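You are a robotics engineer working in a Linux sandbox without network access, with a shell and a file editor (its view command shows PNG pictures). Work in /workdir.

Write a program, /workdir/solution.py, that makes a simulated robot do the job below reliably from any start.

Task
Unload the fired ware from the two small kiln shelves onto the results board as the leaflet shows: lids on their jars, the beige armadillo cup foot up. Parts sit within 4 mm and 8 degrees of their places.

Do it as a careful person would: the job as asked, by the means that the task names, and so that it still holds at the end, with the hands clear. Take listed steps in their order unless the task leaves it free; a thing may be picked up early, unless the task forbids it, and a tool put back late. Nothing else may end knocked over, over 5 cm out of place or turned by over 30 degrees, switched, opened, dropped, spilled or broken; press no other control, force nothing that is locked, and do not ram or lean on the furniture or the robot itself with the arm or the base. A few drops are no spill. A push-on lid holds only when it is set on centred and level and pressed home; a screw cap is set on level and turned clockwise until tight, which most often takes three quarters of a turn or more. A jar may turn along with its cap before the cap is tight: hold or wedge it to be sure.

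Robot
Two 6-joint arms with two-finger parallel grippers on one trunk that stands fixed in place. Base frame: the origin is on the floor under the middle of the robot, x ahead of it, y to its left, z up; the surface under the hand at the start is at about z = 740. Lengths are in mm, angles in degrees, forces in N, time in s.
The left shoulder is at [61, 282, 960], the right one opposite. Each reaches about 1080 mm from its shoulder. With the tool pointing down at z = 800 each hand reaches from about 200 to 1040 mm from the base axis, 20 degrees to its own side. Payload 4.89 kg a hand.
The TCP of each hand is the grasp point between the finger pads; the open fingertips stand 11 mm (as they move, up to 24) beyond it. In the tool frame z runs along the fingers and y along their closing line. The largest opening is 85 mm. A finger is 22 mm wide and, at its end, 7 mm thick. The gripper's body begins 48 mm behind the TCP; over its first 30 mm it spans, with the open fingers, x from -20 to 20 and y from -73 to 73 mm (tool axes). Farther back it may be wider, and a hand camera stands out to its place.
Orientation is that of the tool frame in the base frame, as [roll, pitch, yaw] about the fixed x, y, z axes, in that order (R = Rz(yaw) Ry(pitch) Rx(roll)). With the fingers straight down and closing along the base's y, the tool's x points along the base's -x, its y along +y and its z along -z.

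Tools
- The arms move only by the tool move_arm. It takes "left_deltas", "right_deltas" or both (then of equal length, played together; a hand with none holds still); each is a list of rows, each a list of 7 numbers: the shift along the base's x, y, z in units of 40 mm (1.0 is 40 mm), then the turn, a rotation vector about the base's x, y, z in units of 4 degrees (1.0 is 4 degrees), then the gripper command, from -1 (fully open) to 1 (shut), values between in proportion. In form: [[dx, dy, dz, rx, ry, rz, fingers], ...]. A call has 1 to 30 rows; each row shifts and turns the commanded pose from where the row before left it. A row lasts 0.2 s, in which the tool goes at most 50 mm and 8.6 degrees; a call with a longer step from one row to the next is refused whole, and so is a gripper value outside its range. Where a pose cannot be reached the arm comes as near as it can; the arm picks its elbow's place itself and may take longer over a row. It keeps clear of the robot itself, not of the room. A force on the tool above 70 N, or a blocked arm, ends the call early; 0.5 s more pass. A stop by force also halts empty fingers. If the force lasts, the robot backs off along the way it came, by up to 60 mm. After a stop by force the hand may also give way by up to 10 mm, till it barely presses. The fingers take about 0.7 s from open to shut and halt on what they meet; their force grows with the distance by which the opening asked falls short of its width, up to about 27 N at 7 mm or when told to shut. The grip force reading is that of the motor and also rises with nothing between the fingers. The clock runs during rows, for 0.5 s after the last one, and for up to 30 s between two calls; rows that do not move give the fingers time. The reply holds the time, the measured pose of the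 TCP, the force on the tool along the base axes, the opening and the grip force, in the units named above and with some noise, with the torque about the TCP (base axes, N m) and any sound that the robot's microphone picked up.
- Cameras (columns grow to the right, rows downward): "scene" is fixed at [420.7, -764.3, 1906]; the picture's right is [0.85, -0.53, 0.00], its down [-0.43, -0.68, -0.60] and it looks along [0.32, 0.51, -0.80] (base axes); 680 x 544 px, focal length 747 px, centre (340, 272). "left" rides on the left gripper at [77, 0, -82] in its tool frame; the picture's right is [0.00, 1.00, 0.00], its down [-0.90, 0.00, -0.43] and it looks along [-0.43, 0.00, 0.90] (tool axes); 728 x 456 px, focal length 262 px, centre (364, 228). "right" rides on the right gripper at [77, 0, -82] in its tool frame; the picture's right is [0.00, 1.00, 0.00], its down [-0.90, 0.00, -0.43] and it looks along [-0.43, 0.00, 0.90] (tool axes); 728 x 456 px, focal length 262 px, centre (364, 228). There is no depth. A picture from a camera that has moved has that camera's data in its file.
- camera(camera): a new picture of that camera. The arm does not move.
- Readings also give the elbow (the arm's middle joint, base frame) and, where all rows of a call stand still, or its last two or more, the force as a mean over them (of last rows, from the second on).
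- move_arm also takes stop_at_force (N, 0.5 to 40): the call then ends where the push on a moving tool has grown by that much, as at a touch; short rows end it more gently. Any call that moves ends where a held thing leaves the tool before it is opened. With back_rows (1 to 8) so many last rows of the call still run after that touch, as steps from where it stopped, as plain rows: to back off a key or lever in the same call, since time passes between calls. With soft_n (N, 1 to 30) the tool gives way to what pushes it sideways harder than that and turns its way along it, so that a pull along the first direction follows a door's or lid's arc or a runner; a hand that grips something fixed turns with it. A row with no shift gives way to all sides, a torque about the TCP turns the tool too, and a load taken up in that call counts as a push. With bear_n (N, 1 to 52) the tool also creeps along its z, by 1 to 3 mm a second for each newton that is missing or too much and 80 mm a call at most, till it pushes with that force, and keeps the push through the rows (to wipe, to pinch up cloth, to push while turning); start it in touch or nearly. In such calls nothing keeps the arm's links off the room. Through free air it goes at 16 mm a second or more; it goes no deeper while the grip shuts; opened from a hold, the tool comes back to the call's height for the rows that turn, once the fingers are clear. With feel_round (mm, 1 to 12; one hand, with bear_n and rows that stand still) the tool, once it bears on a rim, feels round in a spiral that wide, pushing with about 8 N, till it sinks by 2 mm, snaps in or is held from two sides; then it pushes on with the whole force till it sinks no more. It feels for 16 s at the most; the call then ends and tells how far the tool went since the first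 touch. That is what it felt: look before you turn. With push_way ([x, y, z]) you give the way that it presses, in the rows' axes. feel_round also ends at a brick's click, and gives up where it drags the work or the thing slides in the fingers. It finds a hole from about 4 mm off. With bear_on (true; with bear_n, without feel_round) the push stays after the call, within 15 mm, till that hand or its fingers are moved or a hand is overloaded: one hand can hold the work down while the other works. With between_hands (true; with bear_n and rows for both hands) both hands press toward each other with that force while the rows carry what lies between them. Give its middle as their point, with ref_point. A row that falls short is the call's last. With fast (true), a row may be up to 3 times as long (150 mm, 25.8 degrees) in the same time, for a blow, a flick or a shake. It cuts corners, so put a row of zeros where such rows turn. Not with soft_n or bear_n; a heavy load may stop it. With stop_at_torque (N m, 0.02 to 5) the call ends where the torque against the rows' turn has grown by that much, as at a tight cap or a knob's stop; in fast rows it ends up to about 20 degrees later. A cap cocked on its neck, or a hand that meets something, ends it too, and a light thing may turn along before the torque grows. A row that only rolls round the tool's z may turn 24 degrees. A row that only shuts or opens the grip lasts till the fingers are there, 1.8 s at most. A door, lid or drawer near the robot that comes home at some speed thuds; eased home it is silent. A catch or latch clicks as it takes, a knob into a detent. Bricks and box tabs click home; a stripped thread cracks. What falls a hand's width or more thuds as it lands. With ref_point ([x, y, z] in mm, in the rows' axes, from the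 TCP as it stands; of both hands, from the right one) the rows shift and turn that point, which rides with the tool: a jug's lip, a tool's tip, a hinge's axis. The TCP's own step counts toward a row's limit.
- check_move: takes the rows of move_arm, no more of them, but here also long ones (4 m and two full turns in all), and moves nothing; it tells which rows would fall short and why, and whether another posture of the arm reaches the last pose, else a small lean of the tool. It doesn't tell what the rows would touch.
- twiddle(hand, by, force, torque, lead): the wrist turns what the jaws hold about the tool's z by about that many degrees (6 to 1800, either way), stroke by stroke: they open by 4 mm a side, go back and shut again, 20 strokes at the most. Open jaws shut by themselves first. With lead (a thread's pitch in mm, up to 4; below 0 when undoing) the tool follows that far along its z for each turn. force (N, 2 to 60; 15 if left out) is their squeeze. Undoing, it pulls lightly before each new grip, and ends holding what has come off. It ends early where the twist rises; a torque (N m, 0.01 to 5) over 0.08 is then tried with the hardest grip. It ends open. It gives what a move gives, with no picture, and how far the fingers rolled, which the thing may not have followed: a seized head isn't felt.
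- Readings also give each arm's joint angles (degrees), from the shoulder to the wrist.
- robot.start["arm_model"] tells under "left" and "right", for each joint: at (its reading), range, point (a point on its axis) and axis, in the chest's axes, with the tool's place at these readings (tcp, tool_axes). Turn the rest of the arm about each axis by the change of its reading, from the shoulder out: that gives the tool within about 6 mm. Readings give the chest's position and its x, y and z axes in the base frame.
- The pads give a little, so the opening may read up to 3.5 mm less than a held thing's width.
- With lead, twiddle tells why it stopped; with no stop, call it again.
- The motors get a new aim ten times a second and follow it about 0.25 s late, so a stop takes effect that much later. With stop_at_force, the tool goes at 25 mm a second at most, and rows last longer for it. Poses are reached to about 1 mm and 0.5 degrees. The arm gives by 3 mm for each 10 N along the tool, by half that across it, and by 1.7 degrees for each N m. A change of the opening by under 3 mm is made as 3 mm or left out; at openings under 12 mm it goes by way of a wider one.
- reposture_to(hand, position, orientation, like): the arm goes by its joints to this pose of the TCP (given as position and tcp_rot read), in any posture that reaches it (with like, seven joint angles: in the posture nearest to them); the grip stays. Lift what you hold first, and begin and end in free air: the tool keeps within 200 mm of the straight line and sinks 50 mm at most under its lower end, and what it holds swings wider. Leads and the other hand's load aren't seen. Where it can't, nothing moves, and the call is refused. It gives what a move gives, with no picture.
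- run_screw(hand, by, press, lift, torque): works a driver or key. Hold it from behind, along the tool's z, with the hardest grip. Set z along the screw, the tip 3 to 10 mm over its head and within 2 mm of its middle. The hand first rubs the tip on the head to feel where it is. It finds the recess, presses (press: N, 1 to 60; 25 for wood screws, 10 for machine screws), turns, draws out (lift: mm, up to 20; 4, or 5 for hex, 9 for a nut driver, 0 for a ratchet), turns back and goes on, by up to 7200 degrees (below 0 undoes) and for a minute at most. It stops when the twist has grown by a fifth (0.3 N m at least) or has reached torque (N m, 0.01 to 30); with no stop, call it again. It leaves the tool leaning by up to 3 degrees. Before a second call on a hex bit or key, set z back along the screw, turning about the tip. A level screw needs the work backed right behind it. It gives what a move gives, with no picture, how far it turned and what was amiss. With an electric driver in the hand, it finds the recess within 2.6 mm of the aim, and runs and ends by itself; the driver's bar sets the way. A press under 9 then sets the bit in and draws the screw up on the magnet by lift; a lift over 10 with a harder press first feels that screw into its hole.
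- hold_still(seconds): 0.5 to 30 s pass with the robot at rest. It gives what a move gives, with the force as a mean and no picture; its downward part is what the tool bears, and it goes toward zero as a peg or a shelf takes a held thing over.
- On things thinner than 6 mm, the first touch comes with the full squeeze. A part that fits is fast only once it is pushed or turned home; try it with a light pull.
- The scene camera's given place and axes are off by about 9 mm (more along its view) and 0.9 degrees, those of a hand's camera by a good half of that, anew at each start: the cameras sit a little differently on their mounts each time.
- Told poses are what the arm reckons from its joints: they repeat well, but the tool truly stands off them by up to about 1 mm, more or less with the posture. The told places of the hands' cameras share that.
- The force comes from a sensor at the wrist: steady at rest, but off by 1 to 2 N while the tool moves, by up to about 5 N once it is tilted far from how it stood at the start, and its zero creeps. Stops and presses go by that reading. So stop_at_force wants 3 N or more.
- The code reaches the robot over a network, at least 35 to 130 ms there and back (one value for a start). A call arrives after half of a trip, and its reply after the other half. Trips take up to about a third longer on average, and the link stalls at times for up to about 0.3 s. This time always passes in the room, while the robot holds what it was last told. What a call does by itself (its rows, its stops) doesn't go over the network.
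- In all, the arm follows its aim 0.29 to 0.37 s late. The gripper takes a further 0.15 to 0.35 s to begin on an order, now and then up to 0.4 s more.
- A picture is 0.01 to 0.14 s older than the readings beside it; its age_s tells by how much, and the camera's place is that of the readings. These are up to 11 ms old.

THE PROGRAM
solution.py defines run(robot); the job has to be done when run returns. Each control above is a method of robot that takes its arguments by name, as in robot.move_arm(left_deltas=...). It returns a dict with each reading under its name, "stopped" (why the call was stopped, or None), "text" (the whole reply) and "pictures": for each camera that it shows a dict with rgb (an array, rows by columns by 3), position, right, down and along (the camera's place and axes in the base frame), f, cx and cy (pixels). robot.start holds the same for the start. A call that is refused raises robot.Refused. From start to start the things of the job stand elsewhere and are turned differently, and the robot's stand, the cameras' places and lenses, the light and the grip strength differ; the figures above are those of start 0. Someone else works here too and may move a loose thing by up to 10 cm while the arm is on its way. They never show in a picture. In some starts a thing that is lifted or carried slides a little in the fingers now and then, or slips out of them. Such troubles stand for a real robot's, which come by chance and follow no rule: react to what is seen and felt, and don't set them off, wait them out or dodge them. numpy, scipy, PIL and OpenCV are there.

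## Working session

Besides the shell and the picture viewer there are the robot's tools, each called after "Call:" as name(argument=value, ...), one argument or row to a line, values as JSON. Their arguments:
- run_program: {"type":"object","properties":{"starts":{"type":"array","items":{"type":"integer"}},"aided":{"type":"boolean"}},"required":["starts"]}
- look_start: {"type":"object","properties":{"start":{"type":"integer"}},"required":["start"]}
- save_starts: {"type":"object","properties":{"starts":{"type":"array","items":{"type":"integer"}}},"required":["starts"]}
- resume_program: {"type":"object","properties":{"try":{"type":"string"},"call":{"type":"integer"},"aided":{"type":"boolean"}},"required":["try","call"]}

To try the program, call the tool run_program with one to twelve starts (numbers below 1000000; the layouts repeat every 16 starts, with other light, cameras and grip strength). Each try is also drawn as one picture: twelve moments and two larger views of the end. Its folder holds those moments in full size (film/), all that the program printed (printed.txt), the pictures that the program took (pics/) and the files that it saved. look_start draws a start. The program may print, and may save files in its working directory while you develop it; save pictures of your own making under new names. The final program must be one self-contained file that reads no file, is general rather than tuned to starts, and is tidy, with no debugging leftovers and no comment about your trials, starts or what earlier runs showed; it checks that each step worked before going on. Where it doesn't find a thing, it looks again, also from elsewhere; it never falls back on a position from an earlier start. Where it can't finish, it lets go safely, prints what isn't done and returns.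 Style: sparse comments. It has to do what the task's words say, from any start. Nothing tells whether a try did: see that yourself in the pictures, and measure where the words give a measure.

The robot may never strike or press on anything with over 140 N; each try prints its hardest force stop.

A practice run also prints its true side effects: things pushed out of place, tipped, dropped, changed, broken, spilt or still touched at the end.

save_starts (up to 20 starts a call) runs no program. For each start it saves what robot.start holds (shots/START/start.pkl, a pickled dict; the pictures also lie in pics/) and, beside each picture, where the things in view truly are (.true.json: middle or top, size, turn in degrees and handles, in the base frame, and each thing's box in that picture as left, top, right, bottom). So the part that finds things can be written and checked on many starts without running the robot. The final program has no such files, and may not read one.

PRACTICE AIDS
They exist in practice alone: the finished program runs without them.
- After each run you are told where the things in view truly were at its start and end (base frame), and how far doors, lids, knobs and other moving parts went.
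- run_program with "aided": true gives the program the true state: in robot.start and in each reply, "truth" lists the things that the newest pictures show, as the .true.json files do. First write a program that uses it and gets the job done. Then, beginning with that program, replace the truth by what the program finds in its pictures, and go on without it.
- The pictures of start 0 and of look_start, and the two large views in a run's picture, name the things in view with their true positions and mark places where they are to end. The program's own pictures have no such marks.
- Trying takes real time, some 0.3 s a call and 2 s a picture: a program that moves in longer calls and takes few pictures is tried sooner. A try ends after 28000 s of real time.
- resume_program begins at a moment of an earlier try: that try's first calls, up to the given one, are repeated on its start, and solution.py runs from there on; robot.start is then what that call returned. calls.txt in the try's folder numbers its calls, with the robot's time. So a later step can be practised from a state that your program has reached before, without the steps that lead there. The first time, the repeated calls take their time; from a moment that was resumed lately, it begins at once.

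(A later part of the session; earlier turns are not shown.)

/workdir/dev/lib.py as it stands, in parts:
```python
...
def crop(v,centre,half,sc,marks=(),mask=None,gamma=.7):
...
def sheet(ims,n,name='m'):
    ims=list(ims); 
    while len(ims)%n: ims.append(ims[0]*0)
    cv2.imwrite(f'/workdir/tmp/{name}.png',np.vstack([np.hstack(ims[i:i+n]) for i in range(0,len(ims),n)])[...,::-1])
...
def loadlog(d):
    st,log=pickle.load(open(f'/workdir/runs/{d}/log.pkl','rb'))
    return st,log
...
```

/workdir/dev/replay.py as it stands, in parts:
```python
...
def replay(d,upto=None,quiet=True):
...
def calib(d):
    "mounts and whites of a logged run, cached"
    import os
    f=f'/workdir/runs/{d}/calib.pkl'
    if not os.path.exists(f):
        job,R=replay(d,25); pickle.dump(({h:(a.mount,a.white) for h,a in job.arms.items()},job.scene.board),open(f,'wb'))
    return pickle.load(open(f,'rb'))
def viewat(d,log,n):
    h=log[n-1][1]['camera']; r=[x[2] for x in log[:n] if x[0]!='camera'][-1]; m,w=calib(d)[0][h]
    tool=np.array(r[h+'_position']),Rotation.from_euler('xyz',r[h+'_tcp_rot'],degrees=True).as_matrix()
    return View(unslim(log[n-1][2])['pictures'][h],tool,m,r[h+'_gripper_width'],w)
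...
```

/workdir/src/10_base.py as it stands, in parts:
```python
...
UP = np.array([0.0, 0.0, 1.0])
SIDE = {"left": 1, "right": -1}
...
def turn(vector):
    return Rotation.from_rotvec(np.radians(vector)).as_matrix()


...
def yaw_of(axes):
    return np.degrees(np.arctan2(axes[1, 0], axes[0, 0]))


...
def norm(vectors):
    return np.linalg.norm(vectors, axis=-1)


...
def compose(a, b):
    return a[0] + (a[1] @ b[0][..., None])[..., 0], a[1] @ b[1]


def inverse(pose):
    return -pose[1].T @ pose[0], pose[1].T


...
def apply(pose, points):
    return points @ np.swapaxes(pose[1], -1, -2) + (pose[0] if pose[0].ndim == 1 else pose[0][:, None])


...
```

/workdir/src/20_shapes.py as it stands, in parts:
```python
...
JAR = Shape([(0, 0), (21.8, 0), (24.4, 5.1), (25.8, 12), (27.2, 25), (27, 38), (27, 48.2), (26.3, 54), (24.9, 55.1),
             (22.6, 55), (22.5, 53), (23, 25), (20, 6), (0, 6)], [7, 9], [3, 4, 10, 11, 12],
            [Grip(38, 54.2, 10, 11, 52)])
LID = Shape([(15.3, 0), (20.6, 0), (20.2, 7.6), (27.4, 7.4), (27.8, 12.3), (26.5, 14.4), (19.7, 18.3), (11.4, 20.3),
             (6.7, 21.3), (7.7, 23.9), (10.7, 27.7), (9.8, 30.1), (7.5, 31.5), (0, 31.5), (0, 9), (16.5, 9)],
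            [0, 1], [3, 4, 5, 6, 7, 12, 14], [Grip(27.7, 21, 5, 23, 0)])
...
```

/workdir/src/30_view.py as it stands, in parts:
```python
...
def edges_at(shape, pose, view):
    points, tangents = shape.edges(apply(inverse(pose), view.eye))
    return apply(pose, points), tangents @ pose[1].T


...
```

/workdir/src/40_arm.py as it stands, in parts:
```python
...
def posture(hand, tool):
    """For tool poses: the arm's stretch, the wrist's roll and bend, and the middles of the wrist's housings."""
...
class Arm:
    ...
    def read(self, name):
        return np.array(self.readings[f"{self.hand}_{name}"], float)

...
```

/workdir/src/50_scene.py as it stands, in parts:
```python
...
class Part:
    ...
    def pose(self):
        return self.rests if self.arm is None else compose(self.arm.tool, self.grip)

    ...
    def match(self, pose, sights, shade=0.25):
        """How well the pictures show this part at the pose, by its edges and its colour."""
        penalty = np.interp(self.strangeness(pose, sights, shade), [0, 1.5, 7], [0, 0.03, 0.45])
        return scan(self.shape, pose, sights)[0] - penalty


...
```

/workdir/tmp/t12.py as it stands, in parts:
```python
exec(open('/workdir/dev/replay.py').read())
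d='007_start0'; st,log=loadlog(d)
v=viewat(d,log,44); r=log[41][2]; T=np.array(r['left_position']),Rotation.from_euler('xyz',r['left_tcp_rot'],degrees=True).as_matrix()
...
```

```bash
cd /workdir; grep -n -A60 "===== blue jar" runs/009_start2/printed.txt | cut -c1-200 | grep -v "^.*board 0" | head -70; echo; grep -n -A70 "===== black lid" runs/009_start2/printed.txt | cut -c1-250; ls runs/009_start2 runs/009_start2/film | head -40
```

```text
39:===== blue jar 96.9
40-way blue jar left 2.4 2.4
41-  [40 pic left]
42-pick blue jar 0.84 [1026.7  328.7  765. ] [ 0.4  1.2 -0. ]
43-width 53.5 [-0.5  1.3 -0.8]
44-  [43 pic left]
45-grip 0.87 [ 1.4 -0.1 -2.3] [-0.9  1.1 -0.5]
46-  [45 pic left]
47-grip 0.88 [ 1.6 -0.1 -2.2] [-0.7  1.6 -0.4]
48-landing blue jar goal 1.0
49-  [47 pic left]
50-grip 0.84 [ 1.5  0.3 -2.7] [-1.6  0.9 -0.9]
52-  [49 pic left]
53-grip 0.76 [-6.7  0.2 -5.2] [  0.2 -20.5   0.1]
55-down True gap 0.0 [0.4 0.7 0.4] 53.5
56-  [53 pic left]
58-placed blue jar 0.75 [-3.1  0.1 -2.1] tilt 1.4
59-===== black jar 131.9
60-way black jar right 4.3 4.3
61-  [56 pic right]
62-pick black jar 0.80 [ 951.4 -239.7  765. ] [-0.1 -0.2  0. ]
63-width 53.5 [ 0.6  0.5 -0.4]
64-  [59 pic right]
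65-grip 0.87 [ 0.4  0.2 -2.2] [-0.6 -1.8 -0.3]
66-  [61 pic right]
67-grip 0.85 [ 1.5 -0.5 -0.6] [0.4 2.  0.2]
68-landing black jar goal 2.7
69-  [64 pic right]
70-grip 0.86 [ 2.4 -0.4 -2.7] [0.1 1.8 0.1]
72-  [66 pic right]
73-grip 0.82 [ 0.4  0.1 -2.1] [-1.  -1.4 -0.5]
75-down True gap -0.1 [ 2.5 -0.7  1.8] 53.5
76-  [70 pic right]
78-placed black jar 0.74 [ 0.4 -0.3  1.1] tilt 1.4
79-===== amber jar 168.5
80-way amber jar right 1.9 1.9
81-  [73 pic right]
82-pick amber jar 0.74 [ 962.3 -370.   765. ] [ 0.3 -0.2  0. ]
83-width 52.1 [ 0.  -0.1  0. ]
84-  [76 pic right]
85-grip 0.84 [ 1.5 -0.1 -3.3] [1.4 0.7 0.4]
86-  [78 pic right]
87-grip 0.86 [ 1.6  0.1 -3.9] [1.2 0.5 0.3]
88-landing amber jar goal 1.9
89-  [81 pic right]
90-grip 0.80 [ 0.4  0.1 -1.2] [0.2 1.3 0. ]
92-  [83 pic right]
93-grip 0.79 [ 1.3 -0.  -2.7] [0.1 1.3 0. ]
95-down True gap -0.2 [ 1.1 -0.9  1.1] 52.1
96-  [87 pic right]
98-placed amber jar 0.70 [0.7 0.  0.3] tilt 1.6
99-===== blue lid 206.9

141:===== black lid 270.1
142-way black lid left 2.2 2.2
143-  [122 pic left]
144-pick black lid 0.82 [931.6 333.3 765. ] [ 0.1 -0.3 -0. ]
145-width 20.4 [0.7 0.8 0.5]
146-  [125 pic left]
147-grip 0.94 [-0.2 -0.   0.5] [ 0.3 -0.7  0.1]
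148-  [127 pic left]
149-grip 0.94 [-0.1 -0.   0.5] [ 0.2 -0.4  0.1]
150-landing black lid goal 0.5
151-  [129 pic left]
152-grip 0.95 [-0.1 -0.   0.4] [ 0.1 -0.7  0. ]
153-board 0.81 shown 0.40 [-0.2 -0.2  0. ]
154-jar [-0.8  0.2  0. ]
155-  [131 pic left]
156-grip 0.95 [-0.3 -0.   0.6] [-0.1 -0.9 -0. ]
157-board 0.81 shown 0.37 [ 0.  -0.2  0. ]
158-jar [-0.2  0.2  0. ]
159-down True gap 5.7 [ 1.7  0.4 -0.3] 19.9
160-  [134 pic left]
161-grip 0.86 [-1.5 -0.2 -0.1] [ 0.8 -7.4  0.3]
162-board 0.80 shown 0.37 [-0.   0.4  0. ]
163-jar [-0.2 -0.   0. ]
164-down True gap 5.9 [1.7 0.2 0.9] 19.9
165-  [137 pic left]
166-grip 0.86 [-1.2 -0.2 -0.4] [ 0.8 -6.9  0.3]
167-board 0.80 shown 0.38 [ 0. -0.  0.]
168-jar [-0.2  0.2  0. ]
169-down True gap 6.3 [1.5 0.3 0.9] 19.9
170-black lid: the black lid does not go home
171-Stopped: the black lid does not go home
172-Not done: ['black lid', 'amber lid', 'white vase', 'teal vase', 'green cup', 'rust cup', 'red cup', 'beige cup', 'cream ring', 'yellow ring', 'orange ring', 'dark ring', 'cone pack']
173-calls 138 real 257
runs/009_start2:
calls.txt
film
film.png
log.pkl
pics
printed.txt
solution.py

runs/009_start2/film:
00_0s.png
01_18s.png
02_34s.png
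03_58s.png
04_93s.png
05_115s.png
06_141s.png
07_160s.png
08_195s.png
09_231s.png
10_261s.png
11_297s.png
```

```bash
cd /workdir; cat > tmp/a1.py <<'E'
exec(open('/workdir/dev/replay.py').read())
d='009_start2'
st,log=loadlog(d)
print(st['truth'][0])
for n in (40,47,49,53,64,66,70,87,122,129,131,134,137):
    r=log[n-1][2]
    print(n,log[n-1][0],[(t.get('name'),np.round(t.get('middle',t.get('top')),1).tolist()) for t in r.get('truth',[]) if 'jar' in t['name'] or 'board' in t['name']])
print(calib(d)[1])
E
python3 tmp/a1.py | cut -c1-900
```

```text
{'name': 'results board', 'centre': [839.0, 44.0, 763.0], 'size': [400.0, 226.0, 46.0], 'yaw': -98.0, 'tilt': 0, 'foot_top_z': [740.0, 786.0]}Traceback (most recent call last):
  File "/workdir/tmp/a1.py", line 7, in <module>
    print(n,log[n-1][0],[(t.get('name'),np.round(t.get('middle',t.get('top')),1).tolist()) for t in r.get('truth',[]) if 'jar' in t['name'] or 'board' in t['name']])
                                        ~~~~~~~~^^^^^^^^^^^^^^^^^^^^^^^^^^^^^^^^
    return _wrapfunc(a, 'round', decimals=decimals, out=out)
    return _wrapit(obj, method, *args, **kwds)
    result = getattr(arr, method)(*args, **kwds)
TypeError: unsupported operand type(s) for *: 'NoneType' and 'float'
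```

```bash
cd /workdir; cat > tmp/a1.py <<'E'
exec(open('/workdir/dev/replay.py').read())
d='009_start2'
st,log=loadlog(d)
for n in (40,47,49,53,64,66,70,87,122,129,131,134,137):
    r=log[n-1][2]
    print(n,log[n-1][0],[(t.get('name'),t['centre'],t['tilt']) for t in r.get('truth',[]) if 'jar' in t['name'] or 'board' in t['name']])
b=calib(d)[1]
print(b[0],yaw_of(b[1]))
for u in (-80,0,80): print(apply(b,np.array([u,72,0.])))
job,R=replay(d,131)
for k,p in job.scene.parts.items():
    if 'jar' in k or 'lid' in k: print(k,p.pose[0],p.pose[1][:,2])
ims=[]
for n in (129,131,134,137):
    v=viewat(d,log,n)
    jar=job.scene.parts['black jar']; lid=job.scene.parts['black lid']
    ims.append(crop(v,jar.pose[0]+UP*55,80,4,[(edges_at(JAR,jar.pose,v)[0],(255,0,0)),(edges_at(LID,compose(v.tool,lid.grip),v)[0],(0,255,0))]))
sheet(ims,2)
E
python3 tmp/a1.py | cut -c1-700
```

```text
40 camera [('results board', [839.0, 44.0, 763.0], 0), ('spice jar', [1026.0, 328.0, 792.0], 0), ('spice jar lid', [862.0, -378.0, 781.0], 0), ('spice jar', [951.0, -240.0, 792.0], 0), ('spice jar lid', [931.0, 333.0, 781.0], 0), ('spice jar', [961.0, -370.0, 792.0], 0), ('spice jar lid', [844.0, 468.0, 781.0], 0)]
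47 camera [('results board', [839.0, 44.0, 763.0], 0), ('spice jar', [921.0, 113.0, 885.0], 0), ('spice jar lid', [862.0, -378.0, 781.0], 0), ('spice jar', [951.0, -240.0, 792.0], 0), ('spice jar lid', [931.0, 333.0, 781.0], 0), ('spice jar', [961.0, -370.0, 792.0], 0), ('spice jar lid', [844.0, 468.0, 781.0], 0)]
49 camera [('results board', [839.0, 44.0, 763.0], 0), ('spice jar', [922.0, 112.0, 797.0], 0), ('spice jar lid', [862.0, -378.0, 781.0], 0), ('spice jar', [951.0, -240.0, 792.0], 0), ('spice jar lid', [931.0, 333.0, 781.0], 0), ('spice jar', [961.0, -370.0, 792.0], 0), ('spice jar lid', [844.0, 468.0, 781.0], 0)]
53 camera [('results board', [839.0, 44.0, 763.0], 0), ('spice jar', [921.0, 113.0, 781.0], 0), ('spice jar lid', [862.0, -378.0, 781.0], 0), ('spice jar', [951.0, -240.0, 792.0], 0), ('spice jar lid', [931.0, 333.0, 781.0], 0), ('spice jar', [961.0, -370.0, 792.0], 0), ('spice jar lid', [844.0, 468.0, 781.0], 0)]
64 camera [('results board', [839.0, 44.0, 763.0], 0), ('spice jar', [921.0, 113.0, 781.0], 0), ('spice jar lid', [862.0, -378.0, 781.0], 0), ('spice jar', [913.0, 33.0, 885.0], 0), ('spice jar lid', [931.0, 333.0, 781.0], 0), ('spice jar', [961.0, -370.0, 792.0], 0), ('spice jar lid', [844.0, 468.0, 781.0], 0)]
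66 camera [('results board', [839.0, 44.0, 763.0], 0), ('spice jar', [921.0, 113.0, 781.0], 0), ('spice jar lid', [862.0, -378.0, 781.0], 0), ('spice jar', [910.0, 33.0, 797.0], 0), ('spice jar lid', [931.0, 333.0, 781.0], 0), ('spice jar', [961.0, -370.0, 792.0], 0), ('spice jar lid', [844.0, 468.0, 781.0], 0)]
70 camera [('results board', [839.0, 44.0, 763.0], 0), ('spice jar', [921.0, 113.0, 781.0], 0), ('spice jar lid', [862.0, -378.0, 781.0], 0), ('spice jar', [911.0, 33.0, 781.0], 0), ('spice jar lid', [931.0, 333.0, 781.0], 0), ('spice jar', [961.0, -370.0, 792.0], 0), ('spice jar lid', [844.0, 468.0, 781.0], 0)]
87 camera [('results board', [839.0, 44.0, 763.0], 0), ('spice jar', [921.0, 113.0, 781.0], 0), ('spice jar lid', [862.0, -378.0, 781.0], 0), ('spice jar', [911.0, 33.0, 781.0], 0), ('spice jar lid', [931.0, 333.0, 781.0], 0), ('spice jar', [899.0, -46.0, 781.0], 0), ('spice jar lid', [844.0, 468.0, 781.0], 0)]
122 camera [('results board', [839.0, 44.0, 763.0], 0), ('spice jar', [921.0, 113.0, 781.0], 0), ('spice jar lid', [922.0, 112.0, 817.0], 0), ('spice jar', [911.0, 33.0, 781.0], 0), ('spice jar lid', [931.0, 333.0, 781.0], 0), ('spice jar', [899.0, -46.0, 781.0], 0), ('spice jar lid', [844.0, 468.0, 781.0], 0)]
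129 camera [('results board', [839.0, 44.0, 763.0], 0), ('spice jar', [921.0, 113.0, 781.0], 0), ('spice jar lid', [922.0, 112.0, 817.0], 0), ('spice jar', [911.0, 33.0, 781.0], 0), ('spice jar lid', [911.0, 33.0, 874.0], 0), ('spice jar', [899.0, -46.0, 781.0], 0), ('spice jar lid', [844.0, 468.0, 781.0], 0)]
131 camera [('results board', [839.0, 44.0, 763.0], 0), ('spice jar', [921.0, 113.0, 781.0], 0), ('spice jar lid', [922.0, 112.0, 817.0], 0), ('spice jar', [911.0, 33.0, 781.0], 0), ('spice jar lid', [910.0, 34.0, 833.0], 0), ('spice jar', [899.0, -46.0, 781.0], 0), ('spice jar lid', [844.0, 468.0, 781.0], 0)]
134 camera [('results board', [839.0, 44.0, 763.0], 0), ('spice jar', [921.0, 113.0, 781.0], 0), ('spice jar lid', [922.0, 112.0, 817.0], 0), ('spice jar', [911.0, 34.0, 781.0], 0), ('spice jar lid', [908.0, 34.0, 834.0], 7), ('spice jar', [899.0, -46.0, 781.0], 0), ('spice jar lid', [844.0, 468.0, 781.0], 0)]
137 camera [('results board', [839.0, 44.0, 763.0], 0), ('spice jar', [921.0, 113.0, 781.0], 0), ('spice jar lid', [922.0, 112.0, 817.0], 0), ('spice jar', [911.0, 33.0, 781.0], 0), ('spice jar lid', [908.0, 35.0, 834.0], 7), ('spice jar', [899.0, -46.0, 781.0], 0), ('spice jar lid', [844.0, 468.0, 781.0], 0)]
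[839.35  44.12 762.02] -98.08118867698566
[921.89 113.2  762.01]
[910.64  34.   762.01]
[899.39 -45.21 762.01]
blue jar [922.3  112.65 754.  ] [0. 0. 1.]
black jar [909.78  33.97 754.01] [0. 0. 1.]
amber jar [900.28 -45.98 754.  ] [-0. -0.  1.]
blue lid [922.6  112.54 801.5 ] [0. 0. 1.]
black lid [909.75  33.98 817.3 ] [-0. -0.  1.]
amber lid [844.13 468.53 764.99] [0. 0. 1.]
```

View /workdir/tmp/m.png

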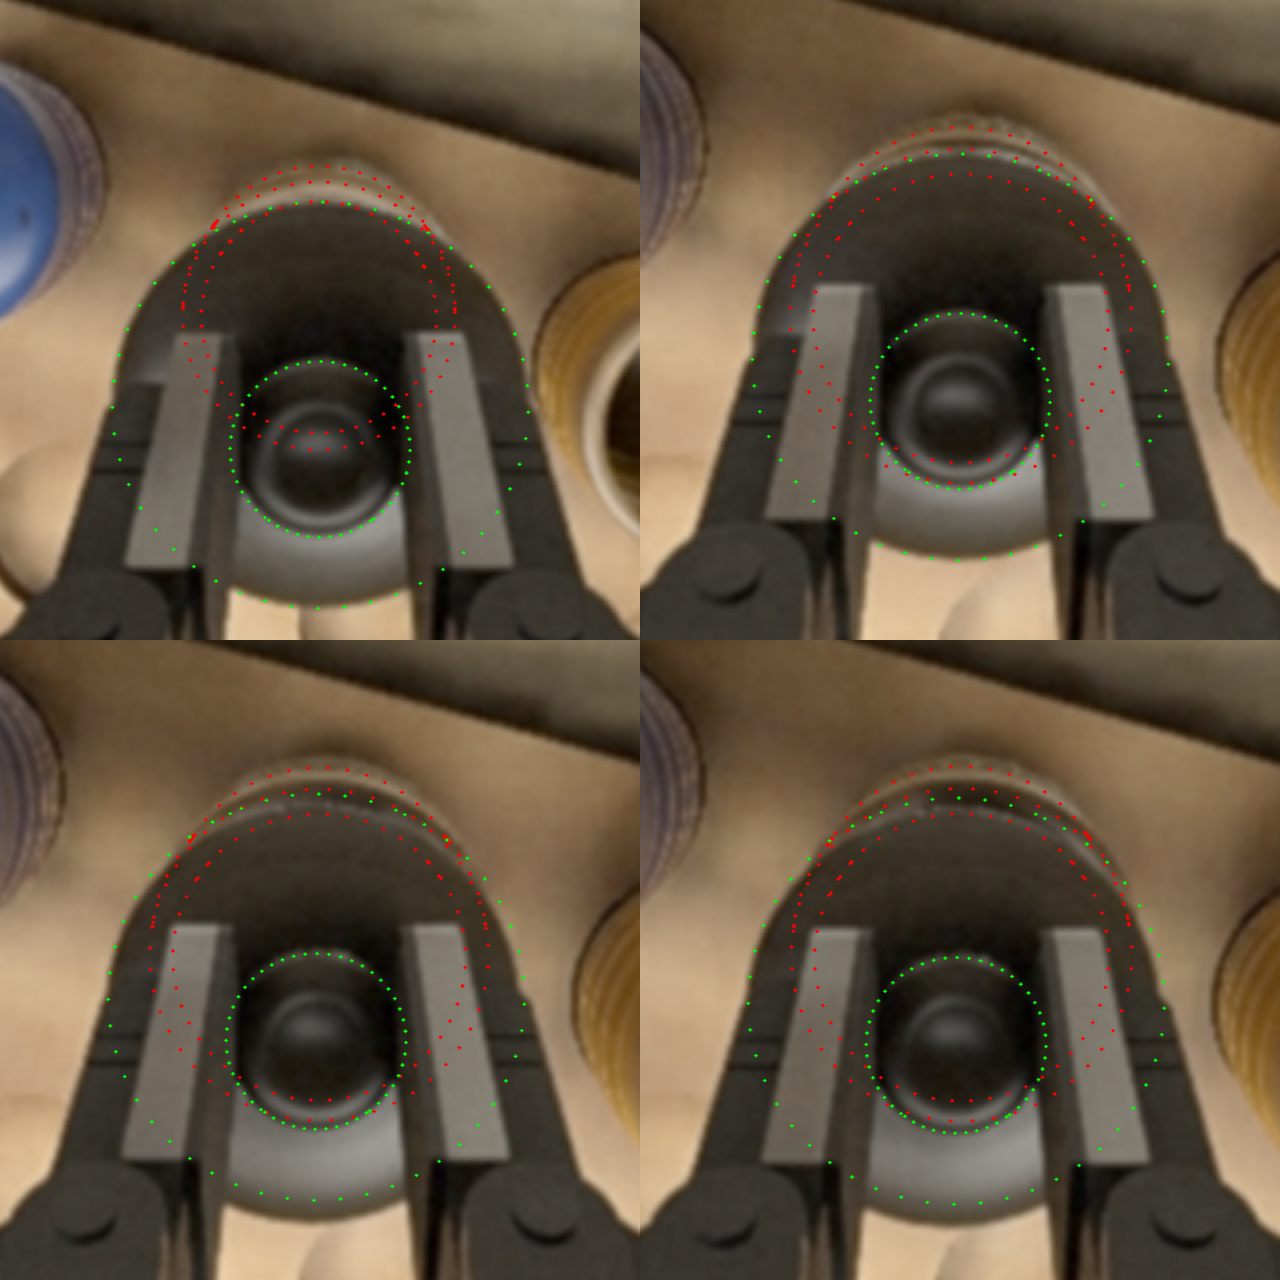

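```bash
cd /workdir; cat > dev/events.py <<'E'
exec(open('/workdir/dev/replay.py').read())
def events(d):
    st,log=loadlog(d)
    prev=None; last=st; held={}
    print('==',d)
    for n,(nm,kw,r) in enumerate(log,1):
        if nm!='camera': last=r; continue
        T=r.get('truth')
        if not T: continue
        cur={}
        cnt={}
        for t in T:
            k=cnt[t['name']]=cnt.get(t['name'],0)+1
            cur[(t['name'],k)]=t
        inhand=set()
        for h in SIDE:
            tool=np.array(last[h+'_position']),Rotation.from_euler('xyz',last[h+'_tcp_rot'],degrees=True).as_matrix()
            near=[(norm(np.array(t['centre'])-tool[0]),key) for key,t in cur.items()]
            dd,key=min(near)
            if dd<45 and last[h+'_finger_force']>12 and last[h+'_gripper_width']>5:
                loc=apply(inverse(tool),np.array(cur[key]['centre'])); inhand.add(key)
                if h in held and held[h][0]==key[0]:
                    if norm(loc-held[h][1])>2 or abs(cur[key]['tilt']-held[h][2])>1: print(n,'t',last['t'],'held',h,key,'moved',np.round(loc-held[h][1],1),'tilt',held[h][2],cur[key]['tilt'])
                else: held[h]=(key[0],loc,cur[key]['tilt'])
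            else: held.pop(h,None)
        if prev:
            for name in cnt:
                a=[t for k,t in cur.items() if k[0]==name and k not in inhand]; b=[t for k,t in prev[0].items() if k[0]==name]
                if len([k for k in cur if k[0]==name])!=len(b): continue
                for t in a:
                    dd,u,k=min(((norm(np.array(t['centre'])-np.array(u['centre'])),u,k) for k,u in prev[0].items() if k[0]==name),key=lambda x:x[0])
                    if dd>1.8 and k not in prev[1]: print(n,'t',last['t'],name,'moved',u['centre'],'->',t['centre'],t['yaw'],u['yaw'],t['tilt'])
        prev=cur,inhand
if __name__=='__main__':
    for d in sys.argv[1:]: events(d)
E
python3 dev/events.py 008_start0 009_start1 009_start2 009_start3 009_start4 | cut -c1-200
```

```text
== 008_start0
158 t 320.7 posy vase moved [976.0, 357.0, 806.0] -> [976.0, 357.0, 825.0] -92.0 -92.0 0
160 t 325.2 posy vase moved [976.0, 357.0, 825.0] -> [937.0, 120.0, 898.0] -114.0 -92.0 0
162 t 327.7 posy vase moved [937.0, 120.0, 898.0] -> [937.0, 122.0, 811.0] -114.0 -114.0 0
166 t 333.4 posy vase moved [937.0, 122.0, 811.0] -> [937.0, 123.0, 795.0] -114.0 -114.0 0
240 t 479.9 held right ('armadillo cup', 4) moved [ 0.7 -0.5 -0.1] tilt 0 90
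243 t 489.4 held right ('armadillo cup', 4) moved [ 0.9 -0.5  0.1] tilt 0 90
245 t 492.1 held right ('armadillo cup', 4) moved [ 0.9 -0.5  0. ] tilt 0 90
== 009_start1
141 t 287.1 posy vase moved [941.0, 366.0, 825.0] -> [898.0, 102.0, 899.0] -107.0 -93.0 0
143 t 289.5 posy vase moved [898.0, 102.0, 899.0] -> [898.0, 103.0, 811.0] -107.0 -107.0 1
147 t 295.4 posy vase moved [898.0, 103.0, 811.0] -> [899.0, 102.0, 795.0] -107.0 -107.0 0
220 t 431.3 held right ('armadillo cup', 4) moved [-0.9  0.3 -0.2] tilt 0 90
223 t 441.2 held right ('armadillo cup', 4) moved [-1.3 -0.5 -0.7] tilt 0 90
225 t 443.9 held right ('armadillo cup', 4) moved [-1.3 -0.5 -0.7] tilt 0 90
232 t 466.6 draw ring moved [793.0, 308.0, 772.0] -> [797.0, 305.0, 772.0] -92.0 -93.0 0
== 009_start2
134 t 291.4 held left ('spice jar lid', 2) moved [-2.1 -0.1 -0.1] tilt 0 7
137 t 294.9 held left ('spice jar lid', 2) moved [-1.  -0.6 -0.6] tilt 0 7
== 009_start3
56 t 137.2 posy vase moved [844.0, -364.0, 806.0] -> [873.0, -362.0, 806.0] -90.0 -88.0 0
236 t 459.1 held right ('armadillo cup', 4) moved [-0.3  0.5  0.8] tilt 0 75
239 t 468.4 held right ('armadillo cup', 4) moved [-0.4  0.3  0.8] tilt 0 75
241 t 470.9 held right ('armadillo cup', 4) moved [-0.4  0.3  0.9] tilt 0 75
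== 009_start4
24 t 57.0 draw ring moved [924.0, 367.0, 772.0] -> [828.0, 382.0, 772.0] -99.0 -99.0 0
57 t 144.5 draw ring moved [828.0, 382.0, 772.0] -> [924.0, 367.0, 772.0] -99.0 -99.0 0
```

```bash
cd /workdir; grep -A48 "===== beige cup" runs/009_start1/printed.txt | cut -c1-250; cat > tmp/a2.py <<'E'
exec(open('/workdir/dev/replay.py').read())
st,log=loadlog('009_start1')
for n in range(213,240):
    nm,kw,r=log[n-1]
    if nm=='camera': print(n,'pic',kw,[(t['name'],t['centre'],t['yaw']) for t in r['truth'] if 'ring' in t['name'] or 'shelf' in t['name'] or 'board' in t['name']])
    else: print(n,r['t'],'L',r['left_position'],r['left_tcp_rot'],r['left_contact_force'],r['left_elbow'],r['stopped'], [l for l in r['text'].splitlines() if not ':' in l[:25]][:3])
print(log[229][2]['text'])
E
python3 tmp/a2.py | cut -c1-330
```

```text
===== beige cup 407.3
way beige cup None inf inf
  [213 pic right]
pick beige cup 0.82 [ 918.6 -343.7  765. ] [-0.2  0.1 -0. ]
width 57.6 [-1.6  2.5  1. ]
  [216 pic right]
grip 0.75 [-0.4  0.3  0.5] [-0.3  0.4 -0.2]
  [218 pic right]
grip 0.77 [-0.4  0.3  0.5] [-0.3  0.4 -0.2]
meeting 27.0 [756.2 -61.6 842.3] [-0.4  0.8 -0.5]
  [220 pic right]
grip 0.60 [-2.5 -0.2  0.8] [ 1.2 -4.   0.7]
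  [223 pic left]
taking 0.56 [-0.5  0.5  0.8]
  [225 pic left]
taking 0.58 [-0.6  0.1  0.8]
taken 57.2 [-3.7  6.6 -1.6] [ 2.7 -6.7  4.6]
landing beige cup goal 8.1
  [232 pic left]
grip 0.68 [-2.6  0.6  0.6] [ 0.4 17.2 -0.1]
board 0.85 shown 0.22 [ 0.   0.4 -0. ]
weak amber lid 0.39
  [234 pic left]
grip 0.66 [-1.9  0.3 -0.1] [ 1.3 17.3 -0.5]
board 0.83 shown 0.15 [ 0.2 -0.3 -0. ]
down True gap 0.6 [-0.1  0.8  0.4] 57.2
  [238 pic left]
board 0.81 shown 0.16 [-0.  -0.1 -0. ]
placed beige cup 0.50 [-2.2  2.5  1.4] tilt 0.8
===== cream ring 474.8
way cream ring right 1.0 1.0
  [241 pic right]
pick cream ring 0.74 [ 852.5 -487.4  765. ] [-0.2  0.3 -0. ]
width 35.6 [-0.1  1.7  0.8]
  [244 pic right]
grip 0.81 [ 0.2  0.2 -0. ] [-0.1 -0.1 -0. ]
  [246 pic right]
grip 0.78 [0.2 0.2 0. ] [ 0.1 -0.5  0. ]
landing cream ring goal 0.4
  [248 pic right]
grip 0.79 [ 0.4  0.2 -0.1] [ 0.1 -0.6  0. ]
board 0.83 shown 0.25 [-0.3  0.4  0. ]
  [250 pic right]
grip 0.72 [ 0.4  0.2 -0.3] [ 0.  -0.6  0. ]
board 0.76 shown 0.16 [-0.3  0.   0. ]
down True gap -0.0 [-0.4  1.   1. ] 35.6
  [254 pic right]
board 0.79 shown 0.20 [0.5 0.1 0. ]
placed cream ring 0.62 [ 0.6 -0.3  0.5] tilt 0.9
213 pic {'camera': 'right'} [('results board', [812.0, -52.0, 763.0], -94.0), ('draw ring', [853.0, -488.0, 772.0], -80.0), ('draw ring', [793.0, 308.0, 772.0], -93.0), ('draw ring', [886.0, -416.0, 772.0], -80.0)]
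214 420.1 L [619.2, 399.3, 1020.7] [179.9, -20.3, 25.4] [-0.5, -0.3, -0.6] [81.1, 415.9, 1385.0] None ["right joints allow a turn about the tool's z of: [300.0, -40.0]"]
215 422.6 L [619.1, 399.3, 1020.7] [179.9, -20.3, 25.4] [0.0, -0.4, -0.3] [81.1, 415.9, 1385.0] None ["right joints allow a turn about the tool's z of: [300.0, -40.0]"]
216 pic {'camera': 'right'} [('results board', [812.0, -52.0, 763.0], -94.0), ('draw ring', [853.0, -488.0, 772.0], -80.0), ('draw ring', [793.0, 308.0, 772.0], -93.0), ('draw ring', [886.0, -416.0, 772.0], -80.0)]
217 424.3 L [619.2, 399.3, 1020.7] [179.9, -20.3, 25.4] [0.0, -0.7, -0.3] [81.1, 415.9, 1385.0] None ["right joints allow a turn about the tool's z of: [300.0, -40.0]"]
218 pic {'camera': 'right'} [('results board', [812.0, -52.0, 763.0], -94.0), ('draw ring', [853.0, -488.0, 772.0], -80.0), ('draw ring', [793.0, 308.0, 772.0], -93.0), ('draw ring', [886.0, -416.0, 772.0], -80.0)]
219 431.3 L [619.1, 399.4, 1020.7] [179.9, -20.3, 25.4] [-0.7, -0.5, -0.4] [81.1, 415.9, 1385.0] None ["right joints allow a turn about the tool's z of: [280.0, -60.0]"]
220 pic {'camera': 'right'} [('results board', [812.0, -52.0, 763.0], -94.0), ('draw ring', [853.0, -488.0, 772.0], -80.0), ('draw ring', [793.0, 308.0, 772.0], -93.0), ('draw ring', [886.0, -416.0, 772.0], -80.0)]
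221 438.5 L [702.0, 80.6, 954.8] [-114.9, -9.2, -142.9] [-1.1, 5.6, -1.5] [309.1, 403.1, 1304.0] None ["left joints allow a turn about the tool's z of: [240.0, -100.0]"]
222 441.2 L [715.3, 28.8, 862.1] [-110.9, -43.9, -136.1] [-1.0, 5.4, -1.5] [413.9, 379.0, 1191.7] None ["left joints allow a turn about the tool's z of: [290.0, -60.0]"]
223 pic {'camera': 'left'} [('results board', [812.0, -52.0, 763.0], -94.0), ('draw ring', [853.0, -488.0, 772.0], -80.0), ('draw ring', [793.0, 308.0, 772.0], -93.0), ('draw ring', [886.0, -416.0, 772.0], -80.0)]
224 443.9 L [731.6, -3.3, 852.3] [-110.7, -44.6, -136.3] [-0.6, 5.7, -1.9] [424.0, 359.0, 1170.9] None ["left joints allow a turn about the tool's z of: [290.0, -50.0]"]
225 pic {'camera': 'left'} [('results board', [812.0, -52.0, 763.0], -94.0), ('draw ring', [853.0, -488.0, 772.0], -80.0), ('draw ring', [793.0, 308.0, 772.0], -93.0), ('draw ring', [886.0, -416.0, 772.0], -80.0)]
226 446.6 L [748.9, -36.0, 844.4] [-111.1, -44.3, -136.5] [-0.7, 5.6, -1.7] [431.1, 340.0, 1151.9] None ["left joints allow a turn about the tool's z of: [290.0, -50.0]", 'the left forearm leant on something, up to 33 N', 'hardest press of base, trunk or arm so far: 33 N']
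227 449.2 L [748.4, -36.4, 845.6] [-110.6, -44.0, -136.7] [-3.7, 6.6, -1.6] [431.1, 340.0, 1151.9] None ["left joints allow a turn about the tool's z of: [290.0, -50.0]", 'the left forearm leant on something, up to 36 N', 'hardest press of base, trunk or arm so far: 35 N']
228 452.2 L [748.8, -36.2, 845.8] [-110.5, -44.0, -136.7] [-0.6, 6.1, -1.5] [431.1, 339.0, 1152.1] None ["right joints allow a turn about the tool's z of: [280.0, -60.0]", 'the left forearm leant on something, up to 45 N', 'hardest press of base, trunk or arm so far: 45 N']
229 453.8 L [748.9, -36.3, 845.8] [-110.5, -44.0, -136.7] [-0.7, 6.0, -1.5] [431.1, 339.0, 1152.1] None ["right joints allow a turn about the tool's z of: [290.0, -60.0]", 'the left forearm leant on something, up to 44 N', 'hardest press of base, trunk or arm so far: 45 N']
230 459.2 L [748.9, -36.4, 845.9] [-110.5, -44.0, -136.7] [-0.6, 5.9, -1.8] [431.1, 339.0, 1152.1] None ["right joints allow a turn about the tool's z of: [340.0, -10.0]", 'the left forearm leant on something, up to 48 N', 'hardest press of base, trunk or arm so far: 48 N']
231 466.6 L [794.6, -171.4, 888.6] [179.6, 20.2, 131.5] [-0.2, 0.8, -0.9] [382.0, 233.1, 1165.3] None ["left joints allow a turn about the tool's z of: [150.0, -190.0]", 'the left forearm leant on something, up to 40 N', 'hardest press of base, trunk or arm so far: 48 N']
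232 pic {'camera': 'left'} [('results board', [812.0, -52.0, 763.0], -94.0), ('draw ring', [853.0, -488.0, 772.0], -80.0), ('draw ring', [797.0, 305.0, 772.0], -92.0), ('draw ring', [886.0, -416.0, 772.0], -80.0)]
233 469.1 L [795.9, -169.5, 803.8] [-179.8, 19.9, 131.2] [-0.1, 1.0, -0.8] [397.1, 227.0, 1133.2] None ["left joints allow a turn about the tool's z of: [150.0, -190.0]", 'hardest press of base, trunk or arm so far: 48 N']
234 pic {'camera': 'left'} [('results board', [812.0, -52.0, 763.0], -94.0), ('draw ring', [853.0, -488.0, 772.0], -80.0), ('draw ring', [797.0, 305.0, 772.0], -92.0), ('draw ring', [886.0, -416.0, 772.0], -80.0)]
235 471.1 L [795.9, -169.6, 788.7] [-179.9, 19.9, 131.1] [-0.1, 0.8, 0.4] [400.0, 226.2, 1126.0] stopped in row 5 (left hand): the force on the tool changed by as much as was asked; the commanded pose now lies on the row's line, as far along as the tool got ["left joints allow a turn about the tool's z of: [150.0, -190.0]", 'har
236 473.1 L [795.8, -169.6, 788.7] [-179.9, 19.9, 131.2] [-0.1, 1.6, -0.2] [400.0, 226.2, 1126.0] None ["left joints allow a turn about the tool's z of: [150.0, -190.0]", 'hardest press of base, trunk or arm so far: 48 N']
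237 474.8 L [796.1, -169.7, 843.7] [-179.9, 19.9, 131.2] [-0.8, 1.5, -1.3] [389.7, 231.0, 1149.0] None ["left joints allow a turn about the tool's z of: [150.0, -190.0]", 'hardest press of base, trunk or arm so far: 48 N']
238 pic {'camera': 'left'} [('results board', [812.0, -52.0, 763.0], -94.0), ('draw ring', [853.0, -488.0, 772.0], -80.0), ('draw ring', [797.0, 305.0, 772.0], -92.0), ('draw ring', [886.0, -416.0, 772.0], -80.0)]
239 480.5 L [619.2, 399.8, 1020.4] [179.7, -19.9, 25.3] [-0.5, -0.7, -0.6] [81.1, 416.9, 1385.0] None ["left joints allow a turn about the tool's z of: [10.0, -340.0]", 'hardest press of base, trunk or arm so far: 48 N']
t: 459.2
left_position: [748.9, -36.4, 845.9]
left_tcp_rot: [-110.5, -44.0, -136.7]
left_contact_force: [-0.6, 5.9, -1.8]
left_mean force: [-0.64, 5.94, -1.87]
left_torque: [-0.5, -0.04, -0.28]
left_gripper_width: 57.2
left_finger_force: 33.5
left_joint angles: [11.2, 63.2, 0.0, 86.5, 217.6, 42.1, 119.2]
left_elbow: [431.1, 339.0, 1152.1]
right_position: [619.5, -400.8, 1019.9]
right_tcp_rot: [179.8, -20.0, -25.0]
right_contact_force: [-0.4, 2.0, 0.0]
right_mean force: [-0.77, 1.73, 0.05]
right_torque: [-0.34, -0.02, -0.16]
right_gripper_width: 70.8
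right_finger_force: 0.1
right_joint angles: [-9.4, 3.1, 0.0, 112.7, 135.0, 95.5, -165.4]
right_elbow: [83.9, -417.1, 1384.0]
right joints allow a turn about the tool's z of: [340.0, -10.0]
the left forearm leant on something, up to 48 N
chest position: [-1.1, 0.1, 960.0]
chest axes: [[1.0, 0.0, 0.0012], [0.0, 1.0, 0.0], [-0.0012, 0.0, 1.0]]
hardest press of base, trunk or arm so far: 48 N
```

```bash
cd /workdir; cat > tmp/a3.py <<'E'
exec(open('/workdir/dev/replay.py').read())
import re,collections
for d in ['007_start0','008_start0','009_start1','009_start2','009_start3','009_start4']:
    st,log=loadlog(d)
    seen=collections.defaultdict(list)
    for n,(nm,kw,r) in enumerate(log,1):
        for l in r.get('text','').splitlines():
            key=re.sub(r'[-\d.]+','#',l)
            if re.match(r'(left_|right_|t:|chest|(left|right) joints allow)',l): continue
            seen[key[:150]].append(n)
    print(d)
    for k,v in seen.items(): print('  ',k,len(v),v[:8])
st,log=loadlog('009_start1')
print(log[229][2].keys())
r=log[229][2]
tool=np.array(r['left_position']),Rotation.from_euler('xyz',r['left_tcp_rot'],degrees=True).as_matrix()
print(posture('left',tool), tool[1][:,2])
print(st['arm_model']['left'])
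job,R=replay('009_start1',45)
print([(p[0],yaw_of(p[1])) for p in job.scene.shelves])
print([(t['name'],t['centre'],t['size']) for t in st['truth']])
E
python3 tmp/a3.py | cut -c1-1800; tail -5 runs/009_start1/printed.txt; grep -i -n "lean\|leant" runs/009_start1/calls.txt | head
```

```text
007_start0
   taken 23 [3, 5, 7, 9, 11, 13, 16, 18]
   stopped in row # (left hand): the force on the tool changed by as much as was asked; the commanded pose now lies on the row's line, as far along as th 3 [49, 52, 55]
008_start0
   taken 212 [3, 5, 7, 9, 11, 13, 16, 18]
   stopped in row # (left hand): the force on the tool changed by as much as was asked; the commanded pose now lies on the row's line, as far along as th 8 [50, 116, 131, 163, 211, 255, 469, 501]
   stopped in row # (right hand): the force on the tool changed by as much as was asked; the commanded pose now lies on the row's line, as far along as t 10 [67, 84, 100, 147, 179, 194, 228, 453]
009_start1
   taken 122 [3, 5, 7, 9, 11, 13, 16, 18]
   stopped in row # (left hand): the force on the tool changed by as much as was asked; the commanded pose now lies on the row's line, as far along as th 9 [50, 114, 129, 144, 192, 207, 235, 268]
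   stopped in row # (right hand): the force on the tool changed by as much as was asked; the commanded pose now lies on the row's line, as far along as t 8 [67, 83, 98, 161, 176, 251, 284, 317]
   the left forearm leant on something, up to # N 6 [226, 227, 228, 229, 230, 231]
   hardest press of base, trunk or arm so far: # N 64 [226, 227, 228, 229, 230, 231, 233, 235]
009_start2
   taken 54 [3, 5, 7, 9, 11, 13, 16, 18]
   stopped in row # (left hand): the force on the tool changed by as much as was asked; the commanded pose now lies on the row's line, as far along as th 5 [50, 117, 132, 135, 138]
   stopped in row # (right hand): the force on the tool changed by as much as was asked; the commanded pose now lies on the row's line, as far along as t 3 [67, 84, 100]
009_start3
   taken 129 [3, 5, 7, 9, 11, 13, 16, 18]
   stopped in row # (left hand): the force on the tool changed by as much as was asked; the commanded pose now lies on the row's line, as far along as th 9 [50, 114, 117, 132, 148, 208, 223, 285]
   stopped in row # (right hand): the force on the tool changed by as much as was asked; the commanded pose now lies on the row's line, as far along as t 8 [67, 83, 98, 177, 192, 269, 301, 333]
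009_start4
   taken 65 [3, 5, 7, 9, 11, 13, 16, 18]
   stopped in row # (left hand): the force on the tool changed by as much as was asked; the commanded pose now lies on the row's line, as far along as th 3 [50, 117, 133]
   stopped in row # (right hand): the force on the tool changed by as much as was asked; the commanded pose now lies on the row's line, as far along as t 3 [67, 85, 101]
dict_keys(['stopped', 'text', 't', 'left_position', 'left_tcp_rot', 'left_contact_force', 'left_mean force', 'left_torque', 'left_gripper_width', 'left_finger_force', 'left_joint angles', 'left_elbow', 'right_position', 'right_tcp_rot', 'right_contact_force', 'right_mean force', 'right_torque', 'right_gripper_width', 'right_finger_force', 'right_joint angles', 'right_elbow', "right joints allow a turn about the tool's z of", 'the left forearm leant on something, up to 48 N', 'chest position', 'chest axes', 'hardest press of base, trunk or arm so far', 'truth', 'pictures'])
(np.float64(594.9426526058343), np.float64(119.18392168323822), np.float64(0.6715839439596503), array([[636.29, 168.94, 906.86],
       [599.5 , 176.29, 814.17],
       [625.62, 307.01, 814.17]])) [ 0.47 -0.85 -0.25]
{'at': [9.5, 13.53, 0.0, 84.31, 97.82, 90.0, 9.45], 'range': [[-170.0, 170.0], [-95.0, 112.0], [0.0, 0.0], [2.0, 164.0], [-66.0, 273.0], [-170.0, 170.0], [-175.0, 175.0]], 'point': [[60.0, 420.0, 0.0], [37.2, 283.9, 0.0], [37.2, 283.9, 0.0], [156.9, 396.7, 413.2], [540.0, 332.6, 359.7], [519.0, 207.3, 359.7], [617.6, 190.8, 259.7]], 'axis': [[0.0, 0.0, -1.0], [0.165, 0.9863, 0.0], [0.0, 0.0, 0.0], [0.165, 0.9863, 0.0], [-0.165, -0.9863, 0.0], [0.9863, -0.165, -0.0004], [0.0004, -0.0002, 1.0]], 'slides': [False, False, False, False, False, False, False], 'tcp': [617.5, 190.9, 117.6], 'tool_axes': [[-1.0,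 0.0009, 0.0004], [0.0009, 1.0, 0.0002], [-0.0004, 0.0002, -1.0]]}
[(array([823.48, 305.71, 764.2 ]), np.float64(-92.19511936990992)), (array([ 915.96, -409.42,  768.7 ]), np.float64(-80.13689406498506))]
[('results board', [812.0, -52.0, 763.0], [400.0, 226.0, 46.0]), ('armadillo cup', [830.0, -360.0, 787.0], [58.0, 58.0, 44.0]), ('armadillo cup', [841.0, 371.0, 787.0], [58.0, 58.0, 44.0]), ('armadillo cup', [745.0, 245.0, 787.0], [58.0, 58.0, 44.0]), ('armadillo cup', [919.0, -344.0, 787.0], [58.0, 58.0, 44.0]), ('spice jar', [935.0, 236.0, 792.0], [54.0, 54.0, 55.0]), ('spice jar lid', [941.0, -472.0, 781.0], [56.0, 56.0, 32.0]), ('spice jar', [1017.0, -327.0, 792.0], [54.0, 54.0, 55.0]), ('spice jar lid', [840.0, 241.0, 781.0], [56.0, 56.0, 32.0]), ('spice jar', [1040.0, -455.0, 792.0], [54.0, 54.0, 55.0]), ('spice jar lid', [751.0, 375.0, 781.0], [56.0, 56.0, 32.0]), ('posy vase', [941.0, 366.0, 806.0], [46.0, 46.0, 81.0]), ('posy vase', [979.0, -399.0, 806.0], [46.0, 46.0, 81.0]), ('draw ring', [853.0, -488.0, 772.0], [36.0, 34.0, 15.0]), ('draw ring', [793.0, 308.0, 772.0], [36.0, 34.0, 15.0]), ('draw ring', [886.0, -416.0, 772.0], [36.0, 34.0, 15.0])]
down True gap -0.1 [-0.8  0.9  1.4] 26.0
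  [321 pic right]
placed cone pack 0.76 [-0.1 -0.1  1.6] tilt 0.1
Not done: []
calls 322 real 598
```

```bash
cd /workdir; cat > tmp/a4.py <<'E'
exec(open('/workdir/dev/replay.py').read())
st,log=loadlog('009_start1')
def fk(h,q):
    M=st['arm_model'][h]; P=np.array(M['point']); A=np.array(M['axis']); pose=(np.zeros(3),np.eye(3)); pts=[]
    for p,a,q0,q1 in zip(P,A,M['at'],q):
        pts.append(apply(pose,p)+[0,0,960]); R=turn(a*(q1-q0)); pose=compose(pose,(p-R@p,R))
    return np.array(pts),apply(pose,np.array(M['tcp']))+[0,0,960]
for n in (222,224,226,230):
    r=log[n-1][2]
    print(n,*fk('left',r['left_joint angles']),sep='\n')
    tool=np.array(r['left_position']),Rotation.from_euler('xyz',r['left_tcp_rot'],degrees=True).as_matrix()
    print(posture('left',tool)[3])
E
python3 tmp/a4.py; ls runs/009_start1/film; ls runs/009_start1/pics | head -5;  ls runs/009_start1/pics | wc -l
```

```text
222
[[  60.    420.    960.  ]
 [  46.75  282.64  960.  ]
 [  46.75  282.64  960.  ]
 [ 413.7   378.94 1192.08]
 [ 571.81  363.71  833.6 ]
 [ 559.62  237.25  833.56]
 [ 648.95  148.76  898.26]]
[715.61  28.76 861.57]
[[601.67 233.21 924.31]
 [559.49 237.32 833.73]
 [572.44 369.99 833.73]]
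224
[[  60.    420.    960.  ]
 [  39.82  283.49  960.  ]
 [  39.82  283.49  960.  ]
 [ 423.8   359.23 1171.2 ]
 [ 598.07  333.49  820.9 ]
 [ 579.5   207.81  820.87]
 [ 665.17  117.31  887.69]]
[731.48  -3.19 851.98]
[[618.62 201.86 913.21]
 [579.64 207.68 821.3 ]
 [599.31 339.52 821.3 ]]
226
[[  60.    420.    960.  ]
 [  33.41  284.59  960.  ]
 [  33.41  284.59  960.  ]
 [ 430.56  340.19 1152.27]
 [ 625.24  302.    814.07]
 [ 600.78  177.33  814.04]
 [ 684.74   84.92  880.41]]
[749.96 -35.86 843.68]
[[637.62 169.65 906.75]
 [599.78 177.15 814.49]
 [625.69 307.91 814.49]]
230
[[  60.    420.    960.  ]
 [  33.17  284.64  960.  ]
 [  33.17  284.64  960.  ]
 [ 430.75  339.48 1151.6 ]
 [ 624.79  301.06  813.06]
 [ 600.1   176.43  813.03]
 [ 683.52   84.31  880.48]]
[749.57 -36.28 844.6 ]
[[636.29 168.94 906.86]
 [599.5  176.29 814.17]
 [625.62 307.01 814.17]]
00_0s.png
01_28s.png
02_56s.png
03_103s.png
04_136s.png
05_179s.png
06_211s.png
07_267s.png
08_334s.png
09_417s.png
10_518s.png
11_632s.png
000_left.json
000_left.png
000_right.json
000_right.png
000_scene.json
250
```

View /workdir/runs/009_start1/film.png

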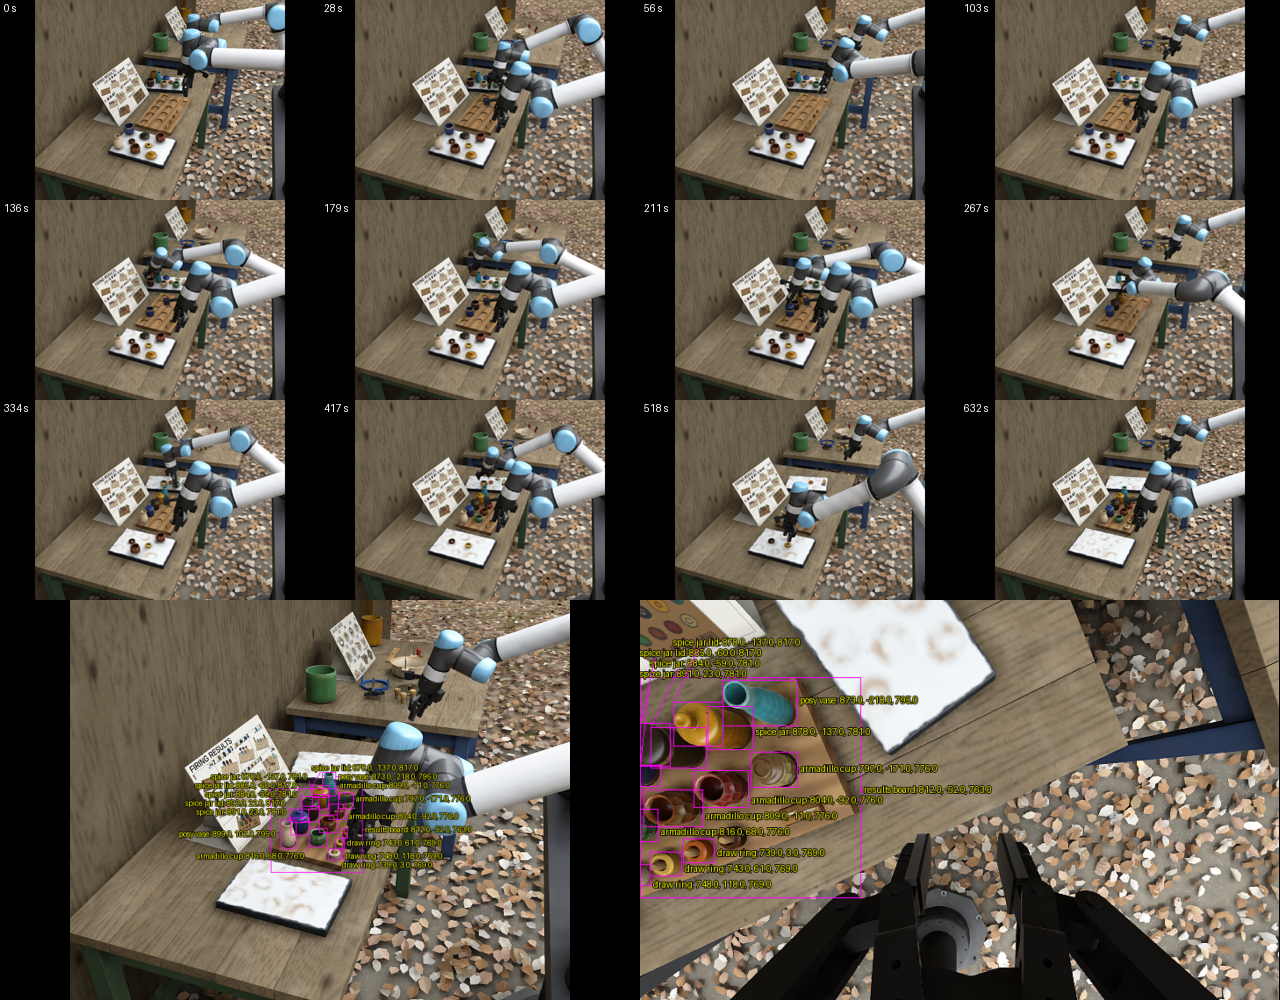

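```bash
cd /workdir; ls runs/009_start1/pics | sed -n 170,190p; ls runs/009_start1/pics | grep scene
```

```text
240_left.png
244_left.json
244_left.png
248_right.json
248_right.png
251_right.json
251_right.png
253_right.json
253_right.png
255_right.json
255_right.png
259_left.json
259_left.png
261_left.json
261_left.png
269_left.json
269_left.png
271_left.json
271_left.png
275_left.json
275_left.png
000_scene.json
000_scene.png
```

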